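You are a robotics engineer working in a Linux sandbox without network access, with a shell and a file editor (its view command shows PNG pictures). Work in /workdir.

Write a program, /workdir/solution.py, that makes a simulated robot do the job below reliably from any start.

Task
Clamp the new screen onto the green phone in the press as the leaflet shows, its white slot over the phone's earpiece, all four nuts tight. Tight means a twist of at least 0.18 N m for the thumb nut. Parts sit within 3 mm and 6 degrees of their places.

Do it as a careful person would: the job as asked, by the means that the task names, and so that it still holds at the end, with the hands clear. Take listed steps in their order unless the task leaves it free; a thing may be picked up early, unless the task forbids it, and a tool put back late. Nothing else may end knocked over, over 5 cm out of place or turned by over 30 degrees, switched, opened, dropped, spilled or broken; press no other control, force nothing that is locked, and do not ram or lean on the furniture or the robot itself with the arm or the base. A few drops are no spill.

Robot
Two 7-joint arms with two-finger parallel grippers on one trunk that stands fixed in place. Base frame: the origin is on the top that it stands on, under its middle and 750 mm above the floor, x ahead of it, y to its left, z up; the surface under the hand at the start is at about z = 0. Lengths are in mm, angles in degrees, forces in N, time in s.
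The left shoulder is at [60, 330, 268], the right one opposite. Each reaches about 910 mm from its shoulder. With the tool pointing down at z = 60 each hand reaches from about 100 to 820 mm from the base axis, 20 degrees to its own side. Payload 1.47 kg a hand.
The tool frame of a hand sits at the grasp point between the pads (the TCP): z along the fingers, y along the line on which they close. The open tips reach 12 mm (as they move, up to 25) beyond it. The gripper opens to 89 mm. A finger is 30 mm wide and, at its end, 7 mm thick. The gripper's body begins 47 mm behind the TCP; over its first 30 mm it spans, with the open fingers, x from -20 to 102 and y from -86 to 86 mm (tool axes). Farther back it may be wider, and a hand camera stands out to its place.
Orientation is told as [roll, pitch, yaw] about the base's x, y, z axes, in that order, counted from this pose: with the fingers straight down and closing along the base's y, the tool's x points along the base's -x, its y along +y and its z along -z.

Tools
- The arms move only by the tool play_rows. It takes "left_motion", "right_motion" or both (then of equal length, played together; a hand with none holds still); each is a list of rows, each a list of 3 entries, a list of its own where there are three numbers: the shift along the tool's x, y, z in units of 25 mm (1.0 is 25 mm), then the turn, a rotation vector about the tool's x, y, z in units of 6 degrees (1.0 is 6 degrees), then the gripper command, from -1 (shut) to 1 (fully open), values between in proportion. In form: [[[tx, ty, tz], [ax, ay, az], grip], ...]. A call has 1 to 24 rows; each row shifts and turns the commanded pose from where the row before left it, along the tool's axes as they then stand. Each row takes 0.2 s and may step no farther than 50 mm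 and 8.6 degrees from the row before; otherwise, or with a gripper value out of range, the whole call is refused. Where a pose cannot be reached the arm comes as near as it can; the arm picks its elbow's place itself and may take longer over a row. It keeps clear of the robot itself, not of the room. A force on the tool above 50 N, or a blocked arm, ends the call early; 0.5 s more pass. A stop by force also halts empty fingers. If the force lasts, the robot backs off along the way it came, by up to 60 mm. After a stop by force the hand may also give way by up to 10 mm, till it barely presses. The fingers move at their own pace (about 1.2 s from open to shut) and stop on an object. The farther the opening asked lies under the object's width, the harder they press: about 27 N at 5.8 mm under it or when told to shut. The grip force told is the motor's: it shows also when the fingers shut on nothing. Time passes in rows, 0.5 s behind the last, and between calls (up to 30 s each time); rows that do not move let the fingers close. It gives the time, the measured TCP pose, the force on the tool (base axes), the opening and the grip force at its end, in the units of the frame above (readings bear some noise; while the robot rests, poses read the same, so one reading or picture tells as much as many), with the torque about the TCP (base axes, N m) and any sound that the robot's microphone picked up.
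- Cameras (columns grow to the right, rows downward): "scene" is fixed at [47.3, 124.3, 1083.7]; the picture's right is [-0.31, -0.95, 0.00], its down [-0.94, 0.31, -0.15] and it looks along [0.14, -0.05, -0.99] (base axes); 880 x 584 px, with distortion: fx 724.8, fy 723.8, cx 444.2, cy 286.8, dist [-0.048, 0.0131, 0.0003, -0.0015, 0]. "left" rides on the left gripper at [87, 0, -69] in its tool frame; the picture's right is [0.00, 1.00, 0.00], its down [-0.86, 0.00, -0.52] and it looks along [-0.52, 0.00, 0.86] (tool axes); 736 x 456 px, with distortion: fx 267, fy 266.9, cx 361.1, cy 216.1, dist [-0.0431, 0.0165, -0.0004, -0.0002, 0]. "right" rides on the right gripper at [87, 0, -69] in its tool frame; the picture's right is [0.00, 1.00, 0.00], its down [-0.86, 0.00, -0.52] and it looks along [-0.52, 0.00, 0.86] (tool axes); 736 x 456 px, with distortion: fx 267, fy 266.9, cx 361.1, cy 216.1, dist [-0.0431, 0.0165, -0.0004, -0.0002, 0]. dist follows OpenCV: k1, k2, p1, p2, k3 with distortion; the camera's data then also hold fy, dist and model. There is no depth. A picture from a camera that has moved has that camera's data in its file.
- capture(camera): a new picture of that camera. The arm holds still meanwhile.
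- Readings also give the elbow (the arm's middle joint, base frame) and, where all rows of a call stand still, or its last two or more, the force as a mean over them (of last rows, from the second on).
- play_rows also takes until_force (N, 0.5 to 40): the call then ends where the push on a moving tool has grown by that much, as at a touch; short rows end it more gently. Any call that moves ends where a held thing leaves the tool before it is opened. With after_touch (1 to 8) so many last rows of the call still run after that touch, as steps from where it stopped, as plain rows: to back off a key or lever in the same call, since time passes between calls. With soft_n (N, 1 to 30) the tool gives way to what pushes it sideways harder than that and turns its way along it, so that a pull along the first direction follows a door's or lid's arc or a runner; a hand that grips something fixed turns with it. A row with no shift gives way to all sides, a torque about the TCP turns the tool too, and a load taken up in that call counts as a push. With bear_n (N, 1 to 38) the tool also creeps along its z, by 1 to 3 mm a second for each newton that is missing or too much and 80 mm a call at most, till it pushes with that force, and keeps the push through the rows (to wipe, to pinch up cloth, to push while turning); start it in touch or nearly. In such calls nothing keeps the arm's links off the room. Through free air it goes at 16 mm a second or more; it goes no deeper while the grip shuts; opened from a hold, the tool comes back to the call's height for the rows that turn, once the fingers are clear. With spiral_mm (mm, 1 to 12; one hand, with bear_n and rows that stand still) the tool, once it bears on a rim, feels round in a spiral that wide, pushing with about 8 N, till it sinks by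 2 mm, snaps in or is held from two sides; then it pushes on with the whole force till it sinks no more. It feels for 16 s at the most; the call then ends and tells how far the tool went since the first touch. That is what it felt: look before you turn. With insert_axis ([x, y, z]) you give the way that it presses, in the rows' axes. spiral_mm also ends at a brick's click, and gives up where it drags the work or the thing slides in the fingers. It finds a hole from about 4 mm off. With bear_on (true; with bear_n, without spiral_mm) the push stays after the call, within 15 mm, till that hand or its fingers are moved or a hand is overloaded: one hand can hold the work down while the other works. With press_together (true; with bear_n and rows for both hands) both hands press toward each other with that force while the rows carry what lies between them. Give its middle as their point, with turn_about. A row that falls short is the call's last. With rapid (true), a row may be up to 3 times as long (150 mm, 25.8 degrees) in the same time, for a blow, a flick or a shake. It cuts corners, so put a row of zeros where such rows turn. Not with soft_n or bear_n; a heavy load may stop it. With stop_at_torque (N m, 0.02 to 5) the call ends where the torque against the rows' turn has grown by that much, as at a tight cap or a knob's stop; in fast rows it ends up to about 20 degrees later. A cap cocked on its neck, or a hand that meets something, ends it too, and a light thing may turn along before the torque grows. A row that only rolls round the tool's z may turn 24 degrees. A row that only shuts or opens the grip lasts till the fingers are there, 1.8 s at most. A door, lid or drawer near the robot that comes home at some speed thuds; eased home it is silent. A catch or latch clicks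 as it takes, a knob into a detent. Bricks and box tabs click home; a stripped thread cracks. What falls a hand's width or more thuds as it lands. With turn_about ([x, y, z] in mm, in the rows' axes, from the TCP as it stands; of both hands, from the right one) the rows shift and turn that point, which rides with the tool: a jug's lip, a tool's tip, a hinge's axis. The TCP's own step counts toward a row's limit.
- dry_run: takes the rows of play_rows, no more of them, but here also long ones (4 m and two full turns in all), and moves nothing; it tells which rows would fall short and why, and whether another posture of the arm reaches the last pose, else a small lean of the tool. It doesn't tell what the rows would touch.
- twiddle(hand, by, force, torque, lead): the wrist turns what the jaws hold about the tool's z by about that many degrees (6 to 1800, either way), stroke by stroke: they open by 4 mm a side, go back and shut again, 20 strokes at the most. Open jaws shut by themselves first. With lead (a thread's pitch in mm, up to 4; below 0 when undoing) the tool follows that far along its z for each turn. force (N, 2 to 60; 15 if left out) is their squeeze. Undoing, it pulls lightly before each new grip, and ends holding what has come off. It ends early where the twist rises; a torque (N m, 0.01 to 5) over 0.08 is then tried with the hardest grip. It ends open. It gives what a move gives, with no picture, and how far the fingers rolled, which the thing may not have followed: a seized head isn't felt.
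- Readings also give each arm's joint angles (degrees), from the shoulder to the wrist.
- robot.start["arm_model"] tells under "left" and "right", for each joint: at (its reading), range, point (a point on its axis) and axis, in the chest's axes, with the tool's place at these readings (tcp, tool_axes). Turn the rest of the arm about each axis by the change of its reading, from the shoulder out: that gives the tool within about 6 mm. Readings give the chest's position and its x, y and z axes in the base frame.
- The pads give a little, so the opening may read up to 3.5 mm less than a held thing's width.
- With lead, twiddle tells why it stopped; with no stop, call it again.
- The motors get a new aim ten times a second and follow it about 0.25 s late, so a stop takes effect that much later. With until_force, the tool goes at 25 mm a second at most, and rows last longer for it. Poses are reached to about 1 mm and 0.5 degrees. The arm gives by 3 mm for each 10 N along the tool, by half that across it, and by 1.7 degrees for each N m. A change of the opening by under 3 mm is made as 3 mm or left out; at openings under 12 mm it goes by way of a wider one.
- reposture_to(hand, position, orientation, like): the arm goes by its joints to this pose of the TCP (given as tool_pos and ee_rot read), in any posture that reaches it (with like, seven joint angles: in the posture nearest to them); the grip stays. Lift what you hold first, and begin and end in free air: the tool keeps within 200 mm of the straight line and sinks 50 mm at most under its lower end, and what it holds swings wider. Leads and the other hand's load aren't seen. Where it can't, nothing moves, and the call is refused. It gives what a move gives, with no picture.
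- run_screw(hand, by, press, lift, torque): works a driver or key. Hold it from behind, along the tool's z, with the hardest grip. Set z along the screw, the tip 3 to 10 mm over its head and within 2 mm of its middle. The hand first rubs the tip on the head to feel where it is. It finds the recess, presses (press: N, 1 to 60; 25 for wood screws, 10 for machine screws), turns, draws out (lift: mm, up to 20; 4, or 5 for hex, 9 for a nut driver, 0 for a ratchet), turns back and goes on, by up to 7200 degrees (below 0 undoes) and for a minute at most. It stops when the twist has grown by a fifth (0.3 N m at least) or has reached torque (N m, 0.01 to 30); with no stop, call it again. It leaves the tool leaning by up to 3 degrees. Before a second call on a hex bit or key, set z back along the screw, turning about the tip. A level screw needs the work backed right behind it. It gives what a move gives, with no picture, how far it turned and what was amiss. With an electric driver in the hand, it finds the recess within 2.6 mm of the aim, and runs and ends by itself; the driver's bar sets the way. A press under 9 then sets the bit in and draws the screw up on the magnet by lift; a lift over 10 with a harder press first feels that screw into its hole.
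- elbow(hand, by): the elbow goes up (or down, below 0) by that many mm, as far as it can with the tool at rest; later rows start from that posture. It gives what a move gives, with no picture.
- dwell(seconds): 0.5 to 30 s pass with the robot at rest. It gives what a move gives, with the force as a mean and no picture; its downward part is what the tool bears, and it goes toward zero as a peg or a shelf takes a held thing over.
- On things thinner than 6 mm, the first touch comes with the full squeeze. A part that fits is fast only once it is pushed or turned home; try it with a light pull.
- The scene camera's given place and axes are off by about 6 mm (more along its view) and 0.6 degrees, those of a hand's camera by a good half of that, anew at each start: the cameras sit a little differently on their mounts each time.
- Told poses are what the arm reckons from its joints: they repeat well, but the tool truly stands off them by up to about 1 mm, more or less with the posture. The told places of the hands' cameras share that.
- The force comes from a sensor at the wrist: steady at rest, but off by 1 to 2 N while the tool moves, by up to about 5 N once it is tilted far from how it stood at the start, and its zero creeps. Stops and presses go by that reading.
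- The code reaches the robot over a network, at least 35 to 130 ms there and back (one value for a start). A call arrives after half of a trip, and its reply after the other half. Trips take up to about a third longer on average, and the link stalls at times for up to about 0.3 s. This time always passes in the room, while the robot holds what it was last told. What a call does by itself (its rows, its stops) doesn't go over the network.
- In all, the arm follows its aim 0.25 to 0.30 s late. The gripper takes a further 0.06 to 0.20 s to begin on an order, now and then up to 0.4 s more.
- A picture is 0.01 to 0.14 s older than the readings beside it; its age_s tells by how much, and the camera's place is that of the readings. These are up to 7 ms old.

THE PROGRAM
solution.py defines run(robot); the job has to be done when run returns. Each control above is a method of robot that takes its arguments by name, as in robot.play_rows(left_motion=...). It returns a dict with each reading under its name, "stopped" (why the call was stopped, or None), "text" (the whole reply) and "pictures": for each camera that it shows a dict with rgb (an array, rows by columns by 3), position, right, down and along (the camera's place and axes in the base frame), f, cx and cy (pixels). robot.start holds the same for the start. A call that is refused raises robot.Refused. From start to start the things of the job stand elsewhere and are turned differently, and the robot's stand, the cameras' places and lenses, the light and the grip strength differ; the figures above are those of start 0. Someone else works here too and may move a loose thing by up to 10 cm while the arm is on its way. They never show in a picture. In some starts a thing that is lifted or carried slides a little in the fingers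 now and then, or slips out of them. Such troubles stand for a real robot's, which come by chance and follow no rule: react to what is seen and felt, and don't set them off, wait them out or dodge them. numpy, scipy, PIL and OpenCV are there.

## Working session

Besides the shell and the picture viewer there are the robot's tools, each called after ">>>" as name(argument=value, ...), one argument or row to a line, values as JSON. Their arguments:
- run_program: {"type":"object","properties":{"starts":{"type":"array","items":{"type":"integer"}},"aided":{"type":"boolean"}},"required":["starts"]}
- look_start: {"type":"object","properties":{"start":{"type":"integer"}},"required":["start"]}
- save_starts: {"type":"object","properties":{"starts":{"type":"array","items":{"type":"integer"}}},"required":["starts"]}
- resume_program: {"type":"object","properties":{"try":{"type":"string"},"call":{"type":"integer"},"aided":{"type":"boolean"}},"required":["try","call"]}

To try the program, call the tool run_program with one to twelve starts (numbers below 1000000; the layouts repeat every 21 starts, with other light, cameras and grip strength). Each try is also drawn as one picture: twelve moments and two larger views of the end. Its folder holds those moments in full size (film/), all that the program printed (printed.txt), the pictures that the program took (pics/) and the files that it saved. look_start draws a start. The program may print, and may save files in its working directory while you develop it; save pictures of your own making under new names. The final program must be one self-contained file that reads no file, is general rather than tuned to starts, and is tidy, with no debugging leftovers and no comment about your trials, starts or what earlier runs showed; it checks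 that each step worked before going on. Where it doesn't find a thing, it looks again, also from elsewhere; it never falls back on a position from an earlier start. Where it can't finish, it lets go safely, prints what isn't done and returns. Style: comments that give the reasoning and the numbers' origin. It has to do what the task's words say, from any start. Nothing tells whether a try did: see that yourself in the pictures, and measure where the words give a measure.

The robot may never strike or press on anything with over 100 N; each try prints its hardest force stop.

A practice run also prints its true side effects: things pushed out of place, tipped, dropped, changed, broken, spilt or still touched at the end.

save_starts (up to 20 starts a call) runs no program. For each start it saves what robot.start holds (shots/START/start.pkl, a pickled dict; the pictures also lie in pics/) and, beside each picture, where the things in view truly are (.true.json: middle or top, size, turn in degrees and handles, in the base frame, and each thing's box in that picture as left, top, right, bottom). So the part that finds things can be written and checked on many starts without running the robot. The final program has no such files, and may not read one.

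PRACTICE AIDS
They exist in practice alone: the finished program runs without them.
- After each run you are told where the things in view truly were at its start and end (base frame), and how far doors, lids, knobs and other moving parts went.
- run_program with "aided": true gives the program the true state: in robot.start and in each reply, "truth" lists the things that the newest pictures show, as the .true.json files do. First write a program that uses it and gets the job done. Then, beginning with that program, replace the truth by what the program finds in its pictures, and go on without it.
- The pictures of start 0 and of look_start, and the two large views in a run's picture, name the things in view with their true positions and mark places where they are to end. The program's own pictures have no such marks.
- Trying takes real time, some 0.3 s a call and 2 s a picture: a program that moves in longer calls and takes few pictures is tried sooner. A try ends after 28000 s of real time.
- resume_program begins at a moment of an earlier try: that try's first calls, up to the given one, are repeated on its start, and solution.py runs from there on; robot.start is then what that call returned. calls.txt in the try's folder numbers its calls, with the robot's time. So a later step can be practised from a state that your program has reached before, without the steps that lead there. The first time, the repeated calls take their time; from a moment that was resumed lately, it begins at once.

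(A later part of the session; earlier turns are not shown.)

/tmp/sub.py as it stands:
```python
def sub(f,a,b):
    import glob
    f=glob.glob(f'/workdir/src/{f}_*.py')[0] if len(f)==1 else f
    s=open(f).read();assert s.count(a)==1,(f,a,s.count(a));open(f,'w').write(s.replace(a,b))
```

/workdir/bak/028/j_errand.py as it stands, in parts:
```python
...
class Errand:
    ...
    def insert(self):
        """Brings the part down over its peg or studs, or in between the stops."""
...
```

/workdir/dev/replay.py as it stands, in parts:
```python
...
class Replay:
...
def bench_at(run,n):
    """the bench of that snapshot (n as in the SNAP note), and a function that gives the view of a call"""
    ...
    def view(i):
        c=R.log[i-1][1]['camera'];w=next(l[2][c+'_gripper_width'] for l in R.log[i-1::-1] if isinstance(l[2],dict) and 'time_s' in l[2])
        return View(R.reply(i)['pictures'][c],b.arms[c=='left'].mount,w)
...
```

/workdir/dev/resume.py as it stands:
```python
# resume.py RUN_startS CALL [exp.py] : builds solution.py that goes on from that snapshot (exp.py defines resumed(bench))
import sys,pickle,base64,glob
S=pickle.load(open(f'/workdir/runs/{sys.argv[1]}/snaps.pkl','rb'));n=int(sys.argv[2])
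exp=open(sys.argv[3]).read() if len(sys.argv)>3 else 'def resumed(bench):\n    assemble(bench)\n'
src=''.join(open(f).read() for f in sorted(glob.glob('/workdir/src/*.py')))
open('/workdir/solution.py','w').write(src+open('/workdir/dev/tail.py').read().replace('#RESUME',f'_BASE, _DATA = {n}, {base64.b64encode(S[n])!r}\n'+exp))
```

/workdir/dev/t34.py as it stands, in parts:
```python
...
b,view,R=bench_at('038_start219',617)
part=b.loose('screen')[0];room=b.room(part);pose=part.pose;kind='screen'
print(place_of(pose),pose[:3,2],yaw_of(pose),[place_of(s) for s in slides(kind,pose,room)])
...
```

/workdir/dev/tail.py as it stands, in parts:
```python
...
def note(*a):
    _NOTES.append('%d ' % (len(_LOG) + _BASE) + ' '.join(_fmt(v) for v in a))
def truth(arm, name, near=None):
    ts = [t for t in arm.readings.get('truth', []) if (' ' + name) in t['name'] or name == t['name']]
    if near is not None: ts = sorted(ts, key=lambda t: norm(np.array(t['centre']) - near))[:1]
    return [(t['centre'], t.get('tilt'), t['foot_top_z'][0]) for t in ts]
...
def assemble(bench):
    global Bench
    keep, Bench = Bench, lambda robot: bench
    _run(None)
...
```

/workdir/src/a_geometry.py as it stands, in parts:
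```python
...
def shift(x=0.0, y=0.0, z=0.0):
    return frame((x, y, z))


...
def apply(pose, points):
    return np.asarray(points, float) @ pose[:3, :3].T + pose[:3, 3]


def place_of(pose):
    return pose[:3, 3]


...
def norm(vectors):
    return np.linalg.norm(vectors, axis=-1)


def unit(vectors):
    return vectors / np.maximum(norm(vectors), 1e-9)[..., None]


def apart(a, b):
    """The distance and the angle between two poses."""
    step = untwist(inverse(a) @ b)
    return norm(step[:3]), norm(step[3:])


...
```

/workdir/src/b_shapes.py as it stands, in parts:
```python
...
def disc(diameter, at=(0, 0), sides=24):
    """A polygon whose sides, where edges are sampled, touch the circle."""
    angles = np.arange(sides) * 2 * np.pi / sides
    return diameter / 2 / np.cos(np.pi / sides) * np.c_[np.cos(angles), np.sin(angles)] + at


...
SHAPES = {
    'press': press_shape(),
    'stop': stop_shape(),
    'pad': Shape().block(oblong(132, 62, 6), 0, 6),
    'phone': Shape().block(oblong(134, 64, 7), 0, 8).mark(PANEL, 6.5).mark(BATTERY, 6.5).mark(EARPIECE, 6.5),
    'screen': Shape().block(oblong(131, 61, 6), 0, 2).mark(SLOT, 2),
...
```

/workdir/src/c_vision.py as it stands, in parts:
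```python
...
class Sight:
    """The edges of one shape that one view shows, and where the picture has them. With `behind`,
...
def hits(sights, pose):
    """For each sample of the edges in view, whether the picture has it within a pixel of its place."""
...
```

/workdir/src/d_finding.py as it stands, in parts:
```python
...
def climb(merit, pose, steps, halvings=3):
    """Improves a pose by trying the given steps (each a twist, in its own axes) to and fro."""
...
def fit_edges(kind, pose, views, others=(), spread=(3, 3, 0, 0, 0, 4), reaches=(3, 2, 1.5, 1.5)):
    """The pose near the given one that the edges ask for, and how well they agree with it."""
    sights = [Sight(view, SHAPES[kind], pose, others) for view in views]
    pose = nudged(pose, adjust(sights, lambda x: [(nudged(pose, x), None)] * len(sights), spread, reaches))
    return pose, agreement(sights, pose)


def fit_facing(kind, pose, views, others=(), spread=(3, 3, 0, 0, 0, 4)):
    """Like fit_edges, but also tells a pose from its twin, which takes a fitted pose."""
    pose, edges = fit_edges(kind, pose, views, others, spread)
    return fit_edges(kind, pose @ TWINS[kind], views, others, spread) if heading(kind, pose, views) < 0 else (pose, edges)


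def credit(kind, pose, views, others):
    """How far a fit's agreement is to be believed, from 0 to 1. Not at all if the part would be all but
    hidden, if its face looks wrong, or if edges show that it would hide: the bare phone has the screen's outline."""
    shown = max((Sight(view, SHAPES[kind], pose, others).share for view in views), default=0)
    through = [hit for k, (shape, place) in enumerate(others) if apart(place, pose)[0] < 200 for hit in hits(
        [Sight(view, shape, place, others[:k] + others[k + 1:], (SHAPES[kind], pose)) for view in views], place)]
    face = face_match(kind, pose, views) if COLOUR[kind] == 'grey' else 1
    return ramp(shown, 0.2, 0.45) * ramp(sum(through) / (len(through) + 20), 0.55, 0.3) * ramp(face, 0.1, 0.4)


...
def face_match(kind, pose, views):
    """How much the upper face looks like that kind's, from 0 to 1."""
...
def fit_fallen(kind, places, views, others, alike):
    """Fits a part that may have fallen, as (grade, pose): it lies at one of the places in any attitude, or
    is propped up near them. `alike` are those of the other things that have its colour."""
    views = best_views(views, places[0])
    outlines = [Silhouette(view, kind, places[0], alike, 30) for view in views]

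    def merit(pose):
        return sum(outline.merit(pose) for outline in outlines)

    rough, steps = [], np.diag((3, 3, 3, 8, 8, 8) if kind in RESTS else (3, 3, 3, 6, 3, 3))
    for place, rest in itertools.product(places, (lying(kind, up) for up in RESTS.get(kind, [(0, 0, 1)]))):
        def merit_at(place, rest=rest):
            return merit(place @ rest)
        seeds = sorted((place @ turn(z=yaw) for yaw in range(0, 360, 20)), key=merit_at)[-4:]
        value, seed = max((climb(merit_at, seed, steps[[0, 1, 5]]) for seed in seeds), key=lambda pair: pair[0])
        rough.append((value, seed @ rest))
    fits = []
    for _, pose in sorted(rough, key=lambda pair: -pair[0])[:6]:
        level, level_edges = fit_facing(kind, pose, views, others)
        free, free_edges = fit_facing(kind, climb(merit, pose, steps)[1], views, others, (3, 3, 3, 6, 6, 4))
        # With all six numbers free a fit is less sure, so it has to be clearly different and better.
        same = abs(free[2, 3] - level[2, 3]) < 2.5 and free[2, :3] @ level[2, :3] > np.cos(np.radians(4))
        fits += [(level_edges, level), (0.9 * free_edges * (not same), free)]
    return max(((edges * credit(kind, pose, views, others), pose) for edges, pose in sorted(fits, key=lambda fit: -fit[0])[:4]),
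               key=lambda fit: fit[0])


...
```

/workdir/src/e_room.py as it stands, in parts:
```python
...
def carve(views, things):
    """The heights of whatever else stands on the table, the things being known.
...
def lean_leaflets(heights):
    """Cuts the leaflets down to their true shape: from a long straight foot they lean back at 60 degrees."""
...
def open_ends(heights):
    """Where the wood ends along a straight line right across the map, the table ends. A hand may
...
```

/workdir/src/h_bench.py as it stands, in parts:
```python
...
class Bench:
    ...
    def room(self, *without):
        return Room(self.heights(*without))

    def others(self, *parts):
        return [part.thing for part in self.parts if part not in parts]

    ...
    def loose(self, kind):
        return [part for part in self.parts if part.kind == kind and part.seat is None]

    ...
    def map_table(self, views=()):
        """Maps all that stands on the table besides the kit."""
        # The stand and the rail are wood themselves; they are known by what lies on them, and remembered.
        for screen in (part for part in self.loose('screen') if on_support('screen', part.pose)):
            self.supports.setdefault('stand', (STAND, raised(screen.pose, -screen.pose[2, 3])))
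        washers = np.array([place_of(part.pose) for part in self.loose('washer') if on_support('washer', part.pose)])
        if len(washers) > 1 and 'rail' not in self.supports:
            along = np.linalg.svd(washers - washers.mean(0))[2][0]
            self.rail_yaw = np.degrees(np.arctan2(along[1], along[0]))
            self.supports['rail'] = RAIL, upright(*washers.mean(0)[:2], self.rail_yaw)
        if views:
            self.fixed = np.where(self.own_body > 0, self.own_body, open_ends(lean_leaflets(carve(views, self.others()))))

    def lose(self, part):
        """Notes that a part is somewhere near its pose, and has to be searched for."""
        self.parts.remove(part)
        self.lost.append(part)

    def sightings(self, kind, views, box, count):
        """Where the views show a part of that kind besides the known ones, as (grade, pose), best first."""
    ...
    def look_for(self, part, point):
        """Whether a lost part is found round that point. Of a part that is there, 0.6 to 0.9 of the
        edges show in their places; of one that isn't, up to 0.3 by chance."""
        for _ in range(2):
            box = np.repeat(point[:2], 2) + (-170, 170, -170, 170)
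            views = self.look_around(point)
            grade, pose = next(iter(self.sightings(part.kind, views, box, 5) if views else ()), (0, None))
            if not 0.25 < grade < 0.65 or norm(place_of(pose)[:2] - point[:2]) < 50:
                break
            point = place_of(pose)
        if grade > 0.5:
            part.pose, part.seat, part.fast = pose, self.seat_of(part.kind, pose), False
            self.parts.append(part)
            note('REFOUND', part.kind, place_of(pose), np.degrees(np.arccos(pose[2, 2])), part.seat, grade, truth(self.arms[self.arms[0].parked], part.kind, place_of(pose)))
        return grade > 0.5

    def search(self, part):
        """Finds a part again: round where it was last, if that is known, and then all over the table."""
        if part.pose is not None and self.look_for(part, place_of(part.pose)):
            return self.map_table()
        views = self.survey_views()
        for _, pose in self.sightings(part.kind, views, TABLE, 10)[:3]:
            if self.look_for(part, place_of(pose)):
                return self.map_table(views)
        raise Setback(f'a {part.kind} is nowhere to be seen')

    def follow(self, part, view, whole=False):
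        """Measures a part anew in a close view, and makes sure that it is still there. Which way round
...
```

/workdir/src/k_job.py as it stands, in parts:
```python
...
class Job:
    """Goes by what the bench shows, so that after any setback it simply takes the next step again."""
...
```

View /tmp/v.png

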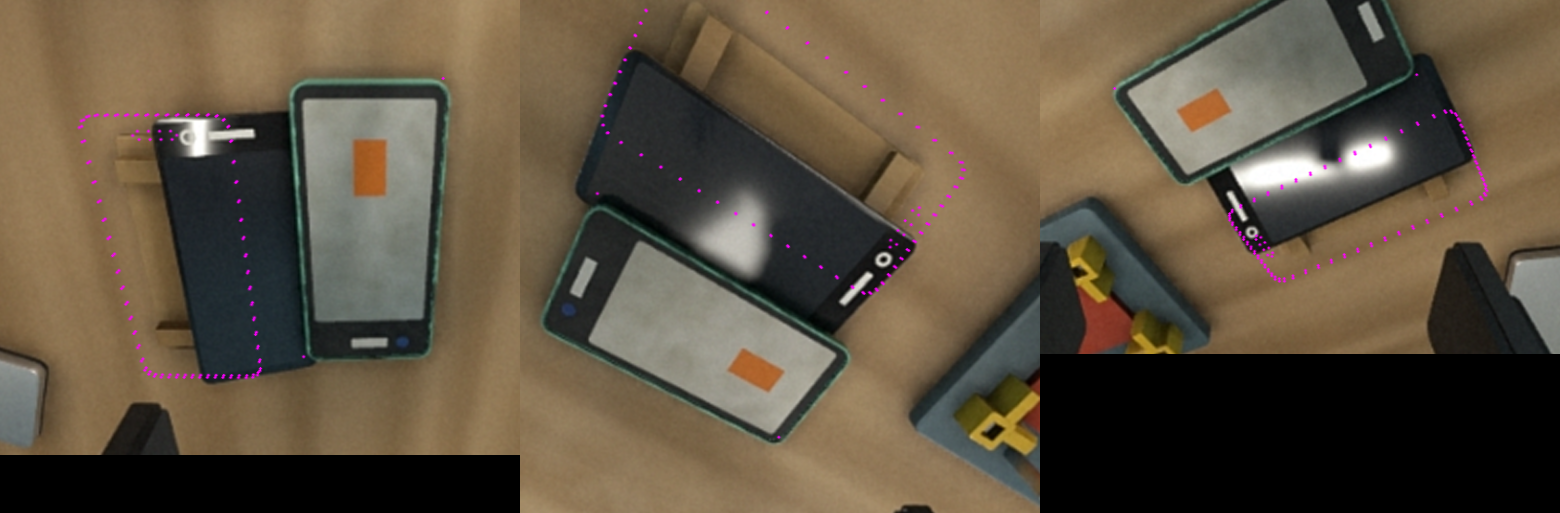

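```bash
cd /workdir/dev; export OMP_NUM_THREADS=1; sed -i "s/^part=b.loose('screen')\[0\]/part=(b.loose('screen')+b.lost)[0]/; 3,13d" t34.py; python3 t34.py
```

```text
[324.71 481.2   10.11] [-0.3  -0.    0.95] -89.65867601718102 [array([-144.89,   38.82,    0.  ]), array([-99.59,  57.5 ,   0.  ]), array([-144.89,  -38.82,    0.  ]), array([-145.,    0.,    0.]), array([-67.18,  67.18,   0.  ]), array([-142.89,  -82.5 ,    0.  ]), array([-67.5 , 116.91,   0.  ])]
[1. 0.] [] [ 8.67  6.49 11.96  4.    4.62  4.  ] [0.38 0.38 0.2  0.18 0.   0.  ]
[0.97 0.26] [] [ 8.67  6.18 11.11  3.2   3.91  2.93] [0.38 0.36 0.2  0.18 0.   0.  ]
[0.87 0.5 ] [] [ 8.67  9.56 10.93  5.6   3.73  2.93] [0.38 0.29 0.27 0.18 0.   0.  ]
[0.71 0.71] [] [ 8.67 10.31  6.13  9.82  2.67  3.02] [0.38 0.2  0.36 0.18 0.16 0.  ]
[0.5  0.87] [] [ 8.67 10.4   5.51  9.02  9.11  5.38] [0.38 0.2  0.33 0.31 0.16 0.13]
[0.26 0.97] [np.int64(29)] [8.67 9.96 9.38 8.58 4.89 5.07] [0.38 0.2  0.18 0.16 0.29 0.27]
[0. 1.] [] [8.67 9.02 7.78 8.22 6.84 6.  ] [0.38 0.36 0.31 0.29 0.27 0.22]
[-0.26  0.97] [] [8.67 2.4  5.02 8.44 7.38 6.13] [0.38 0.36 0.33 0.16 0.16 0.13]
[-0.5   0.87] [np.int64(27), np.int64(28), np.int64(29)] [8.67 4.71 8.58 7.6  3.96 6.58] [0.38 0.36 0.18 0.24 0.29 0.13]
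[-0.71  0.71] [np.int64(19), np.int64(20), np.int64(21)] [8.67 8.58 8.84 5.47 7.2  3.07] [0.38 0.22 0.22 0.33 0.2  0.29]
[-0.87  0.5 ] [np.int64(23), np.int64(24), np.int64(25)] [8.67 9.33 4.98 7.24 3.51 6.67] [0.38 0.2  0.36 0.18 0.36 0.18]
[-0.97  0.26] [np.int64(30), np.int64(31), np.int64(32)] [8.67 9.11 3.73 7.29 7.38 1.33] [0.38 0.2  0.38 0.27 0.2  0.18]
[-1.  0.] [np.int64(29), np.int64(30), np.int64(31)] [8.67 9.29 3.82 6.53 7.33 0.44] [0.38 0.2  0.4  0.27 0.2  0.2 ]
[-0.97 -0.26] [np.int64(30), np.int64(31), np.int64(32)] [8.67 9.33 3.47 7.29 7.38 0.44] [0.38 0.2  0.36 0.24 0.18 0.18]
[-0.87 -0.5 ] [np.int64(33)] [8.67 9.33 3.2  7.42 2.04 5.6 ] [0.38 0.2  0.36 0.18 0.33 0.16]
[-0.71 -0.71] [] [8.67 9.33 7.07 6.58 6.13 1.02] [0.38 0.2  0.24 0.31 0.2  0.29]
[-0.5  -0.87] [] [8.67 4.89 7.87 5.96 1.91 5.2 ] [0.38 0.36 0.18 0.27 0.29 0.13]
[-0.26 -0.97] [] [8.67 1.96 4.36 7.38 6.   5.33] [0.38 0.36 0.33 0.16 0.16 0.13]
[-0. -1.] [] [8.67 8.71 7.24 6.04 5.69 5.16] [0.38 0.36 0.33 0.29 0.27 0.24]
[ 0.26 -0.97] [] [8.67 9.87 8.71 8.27 3.16 2.31] [0.38 0.2  0.18 0.16 0.27 0.27]
[ 0.5  -0.87] [] [ 8.67 10.58  6.04  7.11  8.09  4.04] [0.38 0.18 0.33 0.31 0.16 0.13]
[ 0.71 -0.71] [] [ 8.67 10.31  6.13  9.51  2.67  3.2 ] [0.38 0.18 0.33 0.18 0.16 0.  ]
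[ 0.87 -0.5 ] [np.int64(32), np.int64(33)] [ 8.67  9.56 10.84  5.78  3.56  2.93] [0.38 0.24 0.24 0.18 0.   0.  ]
[ 0.97 -0.26] [np.int64(22), np.int64(23), np.int64(24)] [ 8.67  6.53 10.93  3.11  3.91  2.93] [0.38 0.38 0.2  0.18 0.   0.  ]
```

View /tmp/v.png

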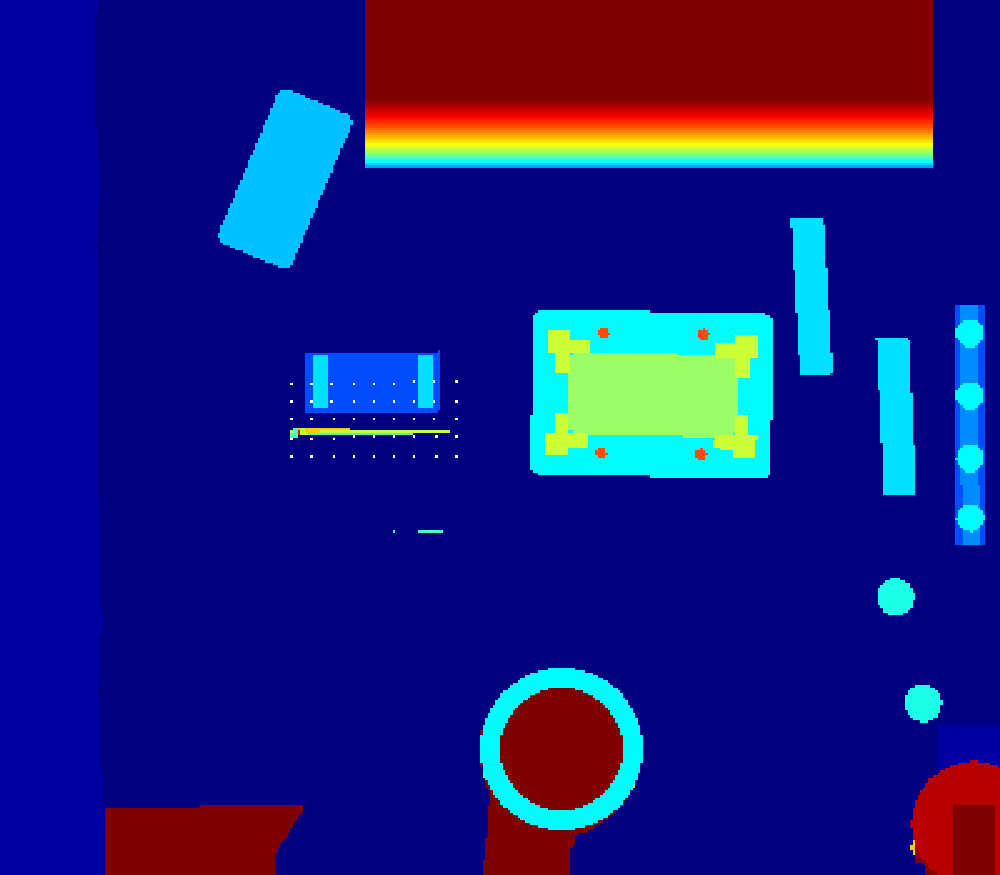

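```bash
cd /workdir; mkdir -p bak/038; cp src/*.py bak/038/; cat dev/sub.py; python3 - <<'E'
import sys; sys.path.insert(0,'dev')
from sub import sub
sub('d','''    fits = []
    for _, pose in sorted(rough, key=lambda pair: -pair[0])[:6]:
        level, level_edges = fit_facing(kind, pose, views, others)
        free, free_edges = fit_facing(kind, climb(merit, pose, steps)[1], views, others, (3, 3, 3, 6, 6, 4))
        # With all six numbers free a fit is less sure, so it has to be clearly different and better.
        same = abs(free[2, 3] - level[2, 3]) < 2.5 and free[2, :3] @ level[2, :3] > np.cos(np.radians(4))
        fits += [(level_edges, level), (0.9 * free_edges * (not same), free)]
''','''    fits, corners = [], np.concatenate(SHAPES[kind].corners)
    for rank, (_, pose) in enumerate(sorted(rough, key=lambda pair: -pair[0])[:6]):
        level, level_edges = fit_hopping(kind, pose, views, others, (3, 3, 0, 0, 0, 4), 2 * (rank == 0))
        free, free_edges = fit_hopping(kind, climb(merit, pose, steps)[1], views, others, (3, 3, 3, 6, 6, 4), 2 * (rank == 0))
        # With all six numbers free a fit is less sure, so it has to be clearly different and better.
        same = abs(apply(free, corners) - apply(level, corners))[:, 2].max() < 2.5
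        fits += [(level_edges, level), (0.9 * free_edges * (not same), free)]
''')
sub('d','''def credit(kind''','''def fit_hopping(kind, pose, views, others, spread, hops):
    """Like fit_facing, for a rough pose that a neighbour of the same colour may have drawn aside. The fit would
    then settle on the wrong ones of a part's parallel edges, so it starts anew from 5 mm to each side."""
    best = fit_facing(kind, pose, views, others, spread)
    for _ in range(hops):
        if best[1] < 0.7:
            best = max(best, *(fit_facing(kind, shift(*hop) @ best[0], views, others, spread) for hop in 5 * unit(disc(1, sides=6))),
                       key=lambda fit: fit[1])
    return best


def credit(kind''')
sub('h','''        if views:
            self.fixed = np.where(self.own_body > 0, self.own_body, open_ends(lean_leaflets(carve(views, self.others()))))
''','''        if views:
            seen = np.where(self.own_body > 0, self.own_body, open_ends(lean_leaflets(carve(views, self.others()))))
            # Only the kit is loose. So what a later map has more than the first is a part that isn't where it was.
            self.fixed = seen if self.fixed is self.own_body else np.minimum(self.fixed, seen)
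''')
sub('h','''            note('REFOUND', part.kind, place_of(pose), np.degrees(np.arccos(pose[2, 2])), part.seat, grade, truth(self.arms[self.arms[0].parked], part.kind, place_of(pose)))
        return grade > 0.5
''','''            note('REFOUND', part.kind, place_of(pose), np.degrees(np.arccos(pose[2, 2])), part.seat, grade, truth(self.arms[self.arms[0].parked], part.kind, place_of(pose)))
            self.check_neighbours(part, views)
        return grade > 0.5

    def check_neighbours(self, fallen, views):
        """A part that falls may knock the loose ones near it aside."""
        for part in [part for part in self.parts if part not in (fallen, self.press) and part.seat is None]:
            sights = [Sight(view, *part.thing, self.others(part)) for view in views]
            if norm(place_of(part.pose) - place_of(fallen.pose)) < 130 and max(sight.share for sight in sights) > 0.4:
                agree = fit_edges(part.kind, part.pose, views, self.others(part), (1, 1, 0, 0, 0, 1))[1]
                note('neighbour', part.kind, agree)
                if agree < 0.45:
                    self.lose(part)
''')
E
cat dev/t26.py
```

```text
def sub(f,a,b):
    import glob
    f=glob.glob(f'/workdir/src/{f}_*.py')[0] if len(f)==1 else f
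    s=open(f).read();assert s.count(a)==1,(f,a,s.count(a));open(f,'w').write(s.replace(a,b))
# t26.py RUN_startS : redo every look_for of that run offline, compare with the truth
from replay import *
import re,time
for run in sys.argv[1:]:
    notes=open(f'/workdir/runs/{run}/notes.txt').read().split('\n');snap=None;prev=0
    for l in notes:
        w=l.split()
        if len(w)>2 and w[1]=='SNAP': snap=int(w[2]);prev=int(w[0])
        if len(w)>2 and w[1]=='sightings':
            n=int(w[0]);b,view,R=bench_at(run,snap)
            caps=[i for i in range(prev+1,n+1) if R.log[i-1][0]=='capture'];prev=n
            if len(caps)>3 or not b.lost or not caps: continue
            kind=b.lost[-1].kind;V=[view(i) for i in caps];c=np.mean([place_of(v.tool) for v in V],0);t=time.time()
            S=b.sightings(kind,V,np.repeat(c[:2],2)+(-170,170,-170,170),5)
            if not S: continue
            g,p=S[0];tr=[t for i in range(n-7,n+1) if isinstance(R.log[i-1][2],dict) for t in R.log[i-1][2].get('truth',[]) if NAMES.get(t['name'])==kind]
            cs=apply(p,np.concatenate(SHAPES[kind].corners));mid=(cs.min(0)+cs.max(0))/2
            T=min(tr,key=lambda t:norm(np.array(t['centre'])-mid)) if tr else {}
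            print(run,n,kind,'%.2f'%g,'2nd %.2f'%(S[1][0] if len(S)>1 else 0),mid.round(),'tilt %.0f'%np.degrees(np.arccos(p[2,2])),'| true',T.get('centre'),T.get('tilt'),'%.0fs'%(time.time()-t))
```

```bash
cd /workdir/dev; export OMP_NUM_THREADS=1; cat > t35.py <<'E'
# redo every look_for of that run offline, with the neighbours' check
from replay import *
import re,time,lib
for run in sys.argv[1:]:
    notes=open(f'/workdir/runs/{run}/notes.txt').read().split('\n');snap=None;prev=0;done=0
    for l in notes:
        w=l.split()
        if len(w)>2 and w[1]=='SNAP': snap=int(w[2]);prev=int(w[0])
        if len(w)>2 and w[1]=='sightings' and done<3:
            n=int(w[0]);b,view,R=bench_at(run,snap);off=int(notes[0].split()[0]) if run.startswith('038') and 0 else 221*run.startswith('038')
            caps=[i for i in range(prev+1-off,n+1-off) if R.log[i-1][0]=='capture'];prev=n
            if len(caps)>3 or not b.lost or not caps: continue
            part=b.lost[-1];kind=part.kind;V=[view(i) for i in caps];c=np.mean([place_of(v.tool) for v in V],0);t=time.time()
            S=b.sightings(kind,V,np.repeat(c[:2],2)+(-170,170,-170,170),5)
            if not S: continue
            g,p=S[0];N=[];done+=1
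            lib.note=lambda *a:N.append('%s %.2f'%a[1:]) if a[0]=='neighbour' else 0
            if g>.5: part.pose=p;b.parts.append(part);b.check_neighbours(part,V)
            print(run,n,kind,'%.2f'%g,place_of(p).round(),'tilt %.0f'%np.degrees(np.arccos(p[2,2])),'| was',' '.join(w[2:7]),'%.0fs'%(time.time()-t),N,flush=True)
E
(python3 t35.py 038_start219 $(ls ../runs | grep -e ^037 -e ^036) > /tmp/a.txt 2>&1 &  python3 t35.py $(ls ../runs | grep -e ^03[2-5]) > /tmp/b.txt 2>&1; wait); cat /tmp/a.txt /tmp/b.txt | cut -c1-200
```

```text
038_start219 236 phone 0.67 [267. 470.   0.] tilt 0 | was [0.48 272 470 2.1 5.1] 2s ['screen 0.19']
038_start219 264 phone 0.72 [267. 470.   2.] tilt 4 | was [0.43 271 470 0.00 0.00] 2s ['screen 0.22']
038_start219 273 phone 0.00 [ 418. -503.   29.] tilt 17 | was [0.00 413 -499 0.00 0.00] 4s []
036_start210 210 phone 0.73 [381. 428.  13.] tilt 3 | was [0.57 381 428 12.8 5.1] 4s ['screen 0.18', 'plate 0.93']
036_start210 257 screen 0.81 [354. 373.  12.] tilt 0 | was [0.81 354 373 12.0 0.00] 1s []
036_start210 567 nut 0.85 [359. 275.  54.] tilt 0 | was [0.83 359 275 54 0.00] 2s []
036_start212 219 stop 0.85 [129. 239.   0.] tilt 0 | was [0.86 129 239 0.00 0.00] 1s []
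036_start212 596 nut 0.83 [416. 446.   0.] tilt 0 | was [0.83 416 446 0.00 0.00] 1s []
036_start213 274 bar 0.88 [336. 140.   0.] tilt 0 | was [0.88 336 140 0.00 0.00] 1s ['washer 0.82', 'washer 0.87', 'washer 0.85', 'washer 0.89']
037_start218 140 stop 0.81 [451. 403.   0.] tilt 0 | was [0.81 451 403 0.00 0.00] 3s ['screen 0.77', 'plate 0.96']
037_start218 199 phone 0.87 [233. 573.   0.] tilt 0 | was [0.87 233 573 0.00 0.00] 3s []
037_start218 441 nut 0.87 [420.  43.   0.] tilt 0 | was [0.87 420 43 0.00 0.00] 1s ['nut 0.87']
037_start219 204 phone 0.84 [331. 469.  14.] tilt 0 | was [0.51 331 469 15.0 5.6] 2s ['screen 0.84']
037_start219 221 phone 0.77 [316. 469.  10.] tilt 18 | was [0.77 316 469 9.5 17.5] 1s ['screen 0.38']
037_start219 240 phone 0.75 [307. 469.   8.] tilt 15 | was [0.77 307 469 8.0 14.8] 1s ['screen 0.40']
037_start220 378 washer 0.84 [293.  52.  10.] tilt 0 | was [0.84 293 52 10.0 0.00] 1s ['nut 0.85', 'washer 0.84']
037_start220 395 washer 0.87 [243.  56.  10.] tilt 0 | was [0.87 243 56 10.0 0.00] 2s ['nut 0.86', 'nut 0.88', 'washer 0.87']
037_start220 455 nut 0.93 [228. -85.   0.] tilt 0 | was [0.95 228 -85 0.00 0.00] 2s ['nut 0.89']
037_start223 354 washer 0.90 [345. 108.   0.] tilt 0 | was [0.90 345 108 0.00 0.00] 4s ['washer 0.71']
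037_start225 209 phone 0.84 [264. 539.   0.] tilt 0 | was [0.83 264 539 0.00 0.00] 2s ['screen 0.59']
037_start225 276 plate 0.86 [396. 486.   8.] tilt 10 | was [0.48 396 486 11.8 21] 2s []
037_start225 282 plate 0.65 [396. 486.   9.] tilt 15 | was [0.65 396 486 9.2 14.5] 2s []
037_start229 166 pad 0.85 [465. 166.   0.] tilt 0 | was [0.85 465 166 0.00 0.00] 1s []
037_start229 253 plate 0.91 [449. 460.   0.] tilt 0 | was [0.91 449 460 0.00 0.00] 2s []
032_start138 74 stop 0.82 [ 328. -118.    0.] tilt 0 | was [0.41 314 -115 19.0 -0.00] 2s ['bar 0.94', 'nut 0.92', 'nut 0.84', 'bar 0.91']
032_start138 104 stop 0.72 [ 328. -118.    0.] tilt 0 | was [0.34 314 -115 0.00 0.00] 3s ['bar 0.93', 'nut 0.84', 'nut 0.76', 'bar 0.98']
032_start138 111 stop 0.09 [228. -78.  16.] tilt 0 | was [0.14 228 -78 16.1 0.00] 0s []
032_start146 191 stop 0.78 [401.  99.   0.] tilt 0 | was [0.51 564 159 24 90] 2s ['bar 0.88', 'pad 0.98']
032_start146 197 stop 0.83 [401.  99.   0.] tilt 0 | was [0.39 408 105 10.5 90] 2s ['bar 1.00', 'pad 0.98']
032_start146 224 stop 0.84 [401.  99.   0.] tilt 0 | was [0.49 567 45 21 81] 3s ['bar 0.81', 'pad 0.87']
033_start147 116 stop 0.77 [356. 118.   0.] tilt 0 | was [0.78 356 118 0.00 0.00] 2s ['pad 0.84', 'bar 0.88']
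033_start147 195 pad 0.87 [395.  64.   0.] tilt 0 | was [0.87 395 64 0.00 0.00] 1s ['bar 0.90']
033_start147 291 screen 0.94 [294. 495.   0.] tilt 0 | was [0.94 294 495 0.00 0.00] 2s []
033_start148 231 screen 0.99 [230. 560.   0.] tilt 0 | was [0.99 230 560 0.00 0.00] 2s []
033_start148 252 screen 0.98 [224. 561.   0.] tilt 0 | was [0.98 224 561 0.00 0.00] 2s []
033_start148 273 screen 0.97 [221. 562.   0.] tilt 0 | was [1.0 297 401 0.00 0.00] 2s []
033_start149 181 stop 0.85 [129. 240.   0.] tilt 0 | was [0.85 129 240 0.00 0.00] 1s []
033_start149 297 screen 0.95 [273. 533.   0.] tilt 0 | was [0.95 273 533 0.00 0.00] 2s []
033_start149 318 screen 0.96 [276. 534.   0.] tilt 0 | was [0.96 276 534 0.00 0.00] 1s []
033_start150 163 stop 0.76 [277. 504.   0.] tilt 0 | was [0.75 277 504 0.00 0.00] 1s ['screen 0.92']
033_start150 260 screen 0.99 [229. 555.   0.] tilt 0 | was [0.99 229 555 0.00 0.00] 3s []
033_start150 282 screen 0.94 [226. 556.   0.] tilt 0 | was [1.0 358 405 0.00 0.00] 2s []
033_start159 244 phone 0.84 [176.  60.   0.] tilt 0 | was [0.84 176 60 0.00 0.00] 2s []
033_start159 306 screen 0.99 [264.  56.   0.] tilt 0 | was [0.99 264 56 0.00 0.00] 4s ['nut 0.91']
033_start159 334 screen 0.98 [262.  60.   0.] tilt 0 | was [0.98 262 60 0.00 0.00] 2s ['nut 0.89']
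033_start165 235 screen 0.85 [302. 583.  12.] tilt 0 | was [0.94 266 405 0.00 0.00] 1s ['plate 0.93']
033_start165 241 screen 0.82 [302. 584.  12.] tilt 0 | was [0.90 335 376 5.6 8.8] 4s ['plate 0.98']
033_start165 247 screen 0.08 [265. 379.  12.] tilt 0 | was [0.90 264 375 5.9 7.8] 3s []
035_start159 152 stop 0.69 [  83. -127.   14.] tilt 0 | was [0.69 83 -127 14.0 0.00] 1s []
035_start159 188 stop 0.81 [145.  -9.   0.] tilt 0 | was [0.81 145 -9.0 0.00 0.00] 1s []
035_start159 212 stop 0.80 [144. -10.   0.] tilt 0 | was [0.81 144 -9.6 0.00 0.00] 1s []
035_start165 447 nut 0.89 [391.  86.   0.] tilt 0 | was [0.87 391 86 0.00 0.00] 0s []
```

```bash
cd /workdir; grep -n -e SNAP -e SETBACK -e REFOUND runs/037_start219/notes.txt | sed -n 8,22p | cut -c1-150; cat > dev/e_stub.py <<'E'
def resumed(bench):
    for p in bench.loose('phone'): bench.lose(p)
    keep=Job.undone
    Job.undone=lambda self:(u for u in keep(self) if u[0] in('phone','screen'))
    assemble(bench)
E
python3 dev/resume.py 037_start219 221 dev/e_stub.py
```

```text
83:165 SNAP 165
90:183 SNAP 183
97:197 SETBACK the left hand did not get where it should (stopped in row 9 (left hand): the held thing left the tool; the com
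98:197 SNAP 197
100:204 REFOUND phone [331 469 15.0] 5.6 None 0.51 []
101:204 SNAP 204
106:214 SETBACK the fingers did not get hold of the phone
107:214 SNAP 214
109:221 REFOUND phone [316 469 9.5] 17.5 None 0.77 []
110:221 SNAP 221
116:232 SETBACK the fingers did not get hold of the phone
117:232 SNAP 232
119:240 REFOUND phone [307 469 8.0] 14.8 None 0.77 []
120:240 SNAP 240
126:251 SETBACK the fingers did not get hold of the phone
```

>>> resume_program(
  try="037_start219",
  call=221,
  aided=true,
)

```text
start 219: the program ran to its end; ended at 1265 s after 442 calls; force stops 3, the hardest at 67 N; side effects: none; picture: runs/039_start219/film.png
truly, at the start (base frame, mm): press base middle [344.0, 258.0, 32.0], turned -91.0 degrees; corner stop middle [196.0, 163.0, 10.0], turned -136.0 degrees; corner stop middle [450.0, 246.0, 10.0], turned -70.0 degrees; corner stop middle [159.0, 299.0, 10.0], turned -76.0 degrees; corner stop middle [230.0, 226.0, 10.0], turned 7.0 degrees; silicone pad middle [506.0, -65.0, 3.0], turned -131.0 degrees; screenless phone middle [189.0, 500.0, 4.0], turned 115.0 degrees; new screen middle [354.0, 480.0, 13.0], turned -90.0 degrees; press plate middle [515.0, 549.0, 5.0], turned 157.0 degrees; clamp bar middle [422.0, 130.0, 6.0], turned -87.0 degrees; clamp bar middle [325.0, 62.0, 6.0], turned -87.0 degrees; thick washer middle [245.0, 3.0, 12.0], turned -87.0 degrees; thick washer middle [292.0, 3.0, 12.0], turned -90.0 degrees; thick washer middle [342.0, 3.0, 12.0], turned -90.0 degrees; thick washer middle [392.0, 3.0, 12.0], turned -90.0 degrees; thumb nut middle [96.0, 41.0, 8.0], turned 138.0 degrees
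truly, at the end (base frame, mm): press base middle [344.0, 258.0, 32.0], turned -91.0 degrees; corner stop middle [310.0, 191.0, 24.0], turned 178.0 degrees; corner stop middle [378.0, 324.0, 24.0], turned -1.0 degrees; corner stop middle [313.0, 326.0, 24.0], turned 89.0 degrees; corner stop middle [375.0, 190.0, 24.0], turned -91.0 degrees; silicone pad middle [344.0, 259.0, 17.0], turned -92.0 degrees; screenless phone middle [269.0, 471.0, 4.0], turned 90.0 degrees; new screen middle [330.0, 480.0, 12.0], turned -90.0 degrees; press plate middle [515.0, 549.0, 5.0], turned 157.0 degrees; clamp bar middle [422.0, 130.0, 6.0], turned -87.0 degrees; clamp bar middle [325.0, 62.0, 6.0], turned -87.0 degrees; thick washer middle [245.0, 3.0, 12.0], turned -87.0 degrees; thick washer middle [292.0, 3.0, 12.0], turned -90.0 degrees; thick washer middle [342.0, 3.0, 12.0], turned -90.0 degrees; thick washer middle [392.0, 3.0, 12.0], turned -90.0 degrees; thumb nut middle [96.0, 41.0, 8.0], turned 138.0 degrees
Not done (a phone is nowhere to be seen): 1 phone to put on, 1 screen to put on
```

```bash
cd /workdir; cut -c1-170 runs/039_start219/notes.txt | grep -v -e '^[0-9]* SNAP' | head -90
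```

```text
227 sightings [0.78 317 469 9.5 17.6] [0.00 344 320 11.0 2.9] [0.00 343 258 21 0.00]
227 REFOUND phone [317 469 9.5] 17.6 None 0.78 [[[315 469 13.0] 17 0.00]]
227 neighbour screen 0.44
233 sightings [0.83 345 480 16.4 17.3] [0.00 345 319 0.00 0.00]
233 REFOUND screen [345 480 16.4] 17.3 None 0.83 [[[345 480 17.0] 17 6.0]]
233 neighbour phone 0.85
233 SETBACK no hand can take the phone
239 sightings [0.81 316 469 9.5 17.6] [0.00 344 328 11.8 2.1] [0.00 343 258 21 0.00]
239 REFOUND phone [316 469 9.5] 17.6 None 0.81 [[[315 469 13.0] 17 0.00]]
239 neighbour screen 0.89
244 SLIDE phone [-55 0.00 0.00] 3.8 [[[315 469 13.0] 17 -1.0]]
245 slid [247 470 31] [1.9 -0.70 4.5] [[[269 471 4.0] 0 0.00]] [[[330 480 12.0] 21 0.00]]
254 sightings [0.80 269 471 0.00 0.00] [0.07 73 326 0.00 0.00] [0.00 343 333 9.7 15.1]
254 REFOUND phone [269 471 0.00] 0.00 None 0.80 [[[269 471 4.0] 0 0.00]]
254 neighbour screen 0.40
260 sightings [0.80 330 480 11.6 20] [0.00 346 319 0.00 0.00]
260 REFOUND screen [330 480 11.6] 20 None 0.80 [[[330 480 12.0] 21 0.00]]
260 neighbour phone 0.92
260 SETBACK no hand can take the phone
266 sightings [0.14 269 471 0.00 0.00] [0.00 85 325 0.48 18.3] [0.00 342 327 11.1 5.8]
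287 sightings [0.85 269 471 0.00 0.00] [0.29 491 -674 0.00 0.00] [0.13 -52 -1.3 0.00 0.00]
294 sightings [0.26 270 471 -0.09 7.7] [0.00 71 326 0.00 0.00] [0.00 348 335 1.1 26]
303 sightings [0.00 427 -499 0.00 0.00] [0.00 575 -628 0.00 0.00] [0.00 567 -521 0.00 0.00]
312 sightings [0.04 -11.9 112 0.00 0.00] [0.00 344 258 21 0.00]
312 SETBACK a phone is nowhere to be seen
336 sightings [0.84 269 472 0.00 0.00] [0.24 508 -665 0.00 0.00] [0.00 312 -218 0.00 0.00]
342 sightings [0.84 269 471 0.00 0.00] [0.07 80 326 0.00 0.00] [0.00 343 327 10.3 3.6]
342 REFOUND phone [269 471 0.00] 0.00 None 0.84 [[[269 471 4.0] 0 0.00]]
342 neighbour screen 0.86
342 SETBACK no hand can take the phone
348 sightings [0.14 269 471 0.00 0.00] [0.00 74 333 0.00 0.00] [0.00 347 334 -1.8 29]
368 sightings [0.82 268 471 0.00 0.00] [0.00 661 734 0.00 0.00] [0.00 481 -676 0.00 0.00]
375 sightings [0.40 269 471 0.00 0.00] [0.00 76 319 0.00 0.00] [0.00 343 325 9.5 4.0]
378 STOP reposture_to stopped (left hand): the force on the tool passed its limit at 67 N (the readings are from after the stop); th
380 STOP reposture_to stopped (left hand): the force on the tool passed its limit at 50 N (the readings are from after the stop); th
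382 STOP reposture_to stopped (left hand): the force on the tool passed its limit at 50 N (the readings are from after the stop); th
385 sightings [0.00 487 740 0.00 0.00] [0.00 583 733 0.00 0.00] [0.00 674 732 0.00 0.00]
398 sightings [0.00 428 -496 0.00 0.00] [0.00 603 -668 0.00 0.00] [0.00 566 -514 0.00 0.00]
398 SETBACK a phone is nowhere to be seen
419 sightings [0.81 269 471 0.00 0.00] [0.28 492 -673 0.00 0.00] [0.28 -54 11.0 0.00 0.00]
425 sightings [0.24 269 471 0.00 0.00] [0.00 75 330 -2.1 17.0] [0.00 346 330 4.9 18.2]
437 sightings [0.07 585 -552 0.00 0.00] [0.00 420 -500 0.00 0.00] [0.00 590 -627 0.00 0.00]
445 sightings [0.00 -16.2 -63 0.00 0.00] [0.00 344 258 19.4 0.00]
445 SETBACK a phone is nowhere to be seen
467 sightings [0.85 269 471 0.00 0.00] [0.00 522 -672 -2.0 40] [0.00 310 -211 0.00 0.00]
474 sightings [0.73 269 471 0.00 0.00] [0.00 74 328 -3.3 15.9] [0.00 342 319 10.9 3.4]
474 REFOUND phone [269 471 0.00] 0.00 None 0.73 [[[269 471 4.0] 0 0.00]]
474 neighbour screen 0.90
474 SETBACK no hand can take the phone
480 sightings [0.00 269 471 0.00 0.00] [0.00 76 320 0.00 0.00] [0.00 348 334 -1.8 29]
500 sightings [0.80 269 471 0.00 0.00] [0.01 660 751 0.00 0.00] [0.00 477 -668 0.00 0.00]
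507 sightings [0.39 269 471 0.00 0.00] [0.05 73 326 0.00 0.00] [0.00 342 329 7.2 12.2]
513 sightings [0.03 588 783 0.00 0.00] [0.00 345 258 20 0.00]
526 sightings [0.00 427 -496 0.00 0.00] [0.00 566 -504 0.00 0.00] [0.00 326 -507 0.00 0.00]
526 SETBACK a phone is nowhere to be seen
547 sightings [0.88 268 471 0.00 0.00] [0.28 -53 7.8 0.00 0.00] [0.25 487 -692 24 39]
553 sightings [0.83 269 471 0.00 0.00] [0.06 80 326 0.00 0.00] [0.00 342 326 10.7 5.6]
553 REFOUND phone [269 471 0.00] 0.00 None 0.83 [[[269 471 4.0] 0 0.00]]
553 neighbour screen 0.90
553 SETBACK no hand can take the phone
559 sightings [0.18 269 471 0.00 0.00] [0.00 84 327 -0.75 14.5] [0.00 347 329 -10.4 31]
581 sightings [0.86 269 471 0.00 0.00] [0.09 309 -218 13.6 40] [0.00 522 -660 -0.62 47]
588 sightings [0.34 269 471 0.00 0.00] [0.00 84 333 1.9 17.0] [0.00 340 336 0.89 29]
595 sightings [0.09 263 -375 5.5 46] [0.01 309 -215 22 32] [0.00 408 -416 0.00 0.00]
608 sightings [0.24 417 -640 -1.7 22] [0.00 394 -526 29 28] [0.00 573 -547 0.00 0.00]
608 SETBACK a phone is nowhere to be seen
630 sightings [0.83 269 471 0.00 0.00] [0.14 306 -220 12.8 38] [0.00 485 -676 0.00 0.00]
636 sightings [0.37 270 472 0.47 6.4] [0.00 73 322 0.06 18.2] [0.00 348 329 4.4 15.3]
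643 sightings [0.15 268 -380 5.5 47] [0.05 313 -218 19.6 20] [0.00 397 -425 40 43]
662 sightings [0.00 416 -498 0.00 0.00] [0.00 602 -652 0.00 0.00] [0.00 566 -551 0.00 0.00]
662 SETBACK a phone is nowhere to be seen
663 GAVE UP
cpu 149
```

```bash
cd /workdir/dev; export OMP_NUM_THREADS=1; cat > t36.py <<'E'
from replay import *
for snap,end in((260,266),(342,348),(474,480)):
    b,view,R=bench_at('039_start219',snap)
    V=[view(i) for i in range(snap-220,end-220) if R.log[i-1][0]=='capture']
    ph=b.lost[0];others=b.others();pose=ph.pose;kind='phone'
    q,e=fit_facing('phone',pose,V,others);views=V;pose=q
    shown = max((Sight(view, SHAPES[kind], pose, others).share for view in views), default=0)
    th={k:hits([Sight(view, shape, place, others[:k] + others[k + 1:], (SHAPES[kind], pose)) for view in views], place) for k, (shape, place) in enumerate(others) if apart(place, pose)[0] < 200}
    print(snap,e,shown,{b.parts[k].kind:(sum(h),len(h)) for k,h in th.items() if h},face_match(kind,pose,views),credit(kind,pose,views,others))
for i in range(374,386):
    n,k,r=R.log[i-222]
    if n=='reposture_to': print(i,n,k['hand'],np.round(k['position']),np.round(k['orientation']),'->',r if isinstance(r,str) else (r['left_tool_pos'],r['left_ee_rot'],r['left_wrist_force'],r['left_elbow'],r['stopped']))
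    else: print(i,n,r if isinstance(r,str) else r.get('left_tool_pos'))
b,view,R=bench_at('039_start219',342)
h=b.room().bare;im=cv2.applyColorMap((np.sqrt(np.clip(h/265,0,1))*255).astype(np.uint8),cv2.COLORMAP_JET)
cv2.imwrite('/tmp/v.png',cv2.resize(im[::-1,::-1],None,fx=1.5,fy=1.5,interpolation=cv2.INTER_NEAREST))
E
python3 t36.py
```

```text
260 0.7847082494969819 1.0 {'screen': (np.int64(32), 43)} 0.87198305 0.16825396825396852
342 0.8008048289738431 1.0 {'screen': (np.int64(32), 43)} 0.8681289 0.16825396825396852
474 0.8370221327967807 1.0 {'screen': (np.int64(39), 45)} 0.8699597 0.0
374 reposture_to left [268. 472. 152.] [ -0.  -0. -30.] -> ([268.4, 472.3, 152.7], [0.2, 0.1, -30.1], [-0.3, -0.1, 0.1], [-65.1, 241.9, 523.9], None)
375 capture None
376 reposture_to left [661. 673. 152.] [-0.  0. 90.] -> ([662.0, 672.9, 151.8], [0.2, 0.3, 89.8], [-0.3, 0.0, -0.1], [291.0, 464.1, 399.8], None)
377 capture None
378 reposture_to left [662. 675. 152.] [   0.    0. -150.] -> ([658.9, 665.7, 150.2], [-1.2, 1.4, 143.2], [-0.2, 0.6, 0.7], [281.1, 455.1, 424.0], 'stopped (left hand): the force on the tool passed its limit at 67 N (the readings are from after the stop); the commanded pose is now the measured one')
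379 play_rows [360.8, 494.7, 345.6]
380 reposture_to left [662. 675. 152.] [   0.    0. -150.] -> ([646.3, 665.3, 185.1], [0.5, -0.6, -155.6], [-1.1, 0.8, -0.4], [278.2, 454.9, 428.0], 'stopped (left hand): the force on the tool passed its limit at 50 N (the readings are from after the stop); the commanded pose is now the measured one')
381 play_rows [355.7, 499.9, 343.6]
382 reposture_to left [662. 675. 172.] [   0.    0. -150.] -> ([650.1, 668.2, 194.8], [-0.1, -0.2, -150.4], [-0.3, 0.3, -0.3], [281.9, 453.0, 422.9], 'stopped (left hand): the force on the tool passed its limit at 50 N (the readings are from after the stop); the commanded pose is now the measured one')
383 play_rows [356.9, 501.1, 344.9]
384 reposture_to left [660. 675. 152.] [  0.   0. -30.] -> ([659.2, 674.9, 151.8], [0.0, 0.1, -30.2], [-0.4, 0.1, 0.2], [292.0, 457.9, 404.8], None)
385 capture None
```

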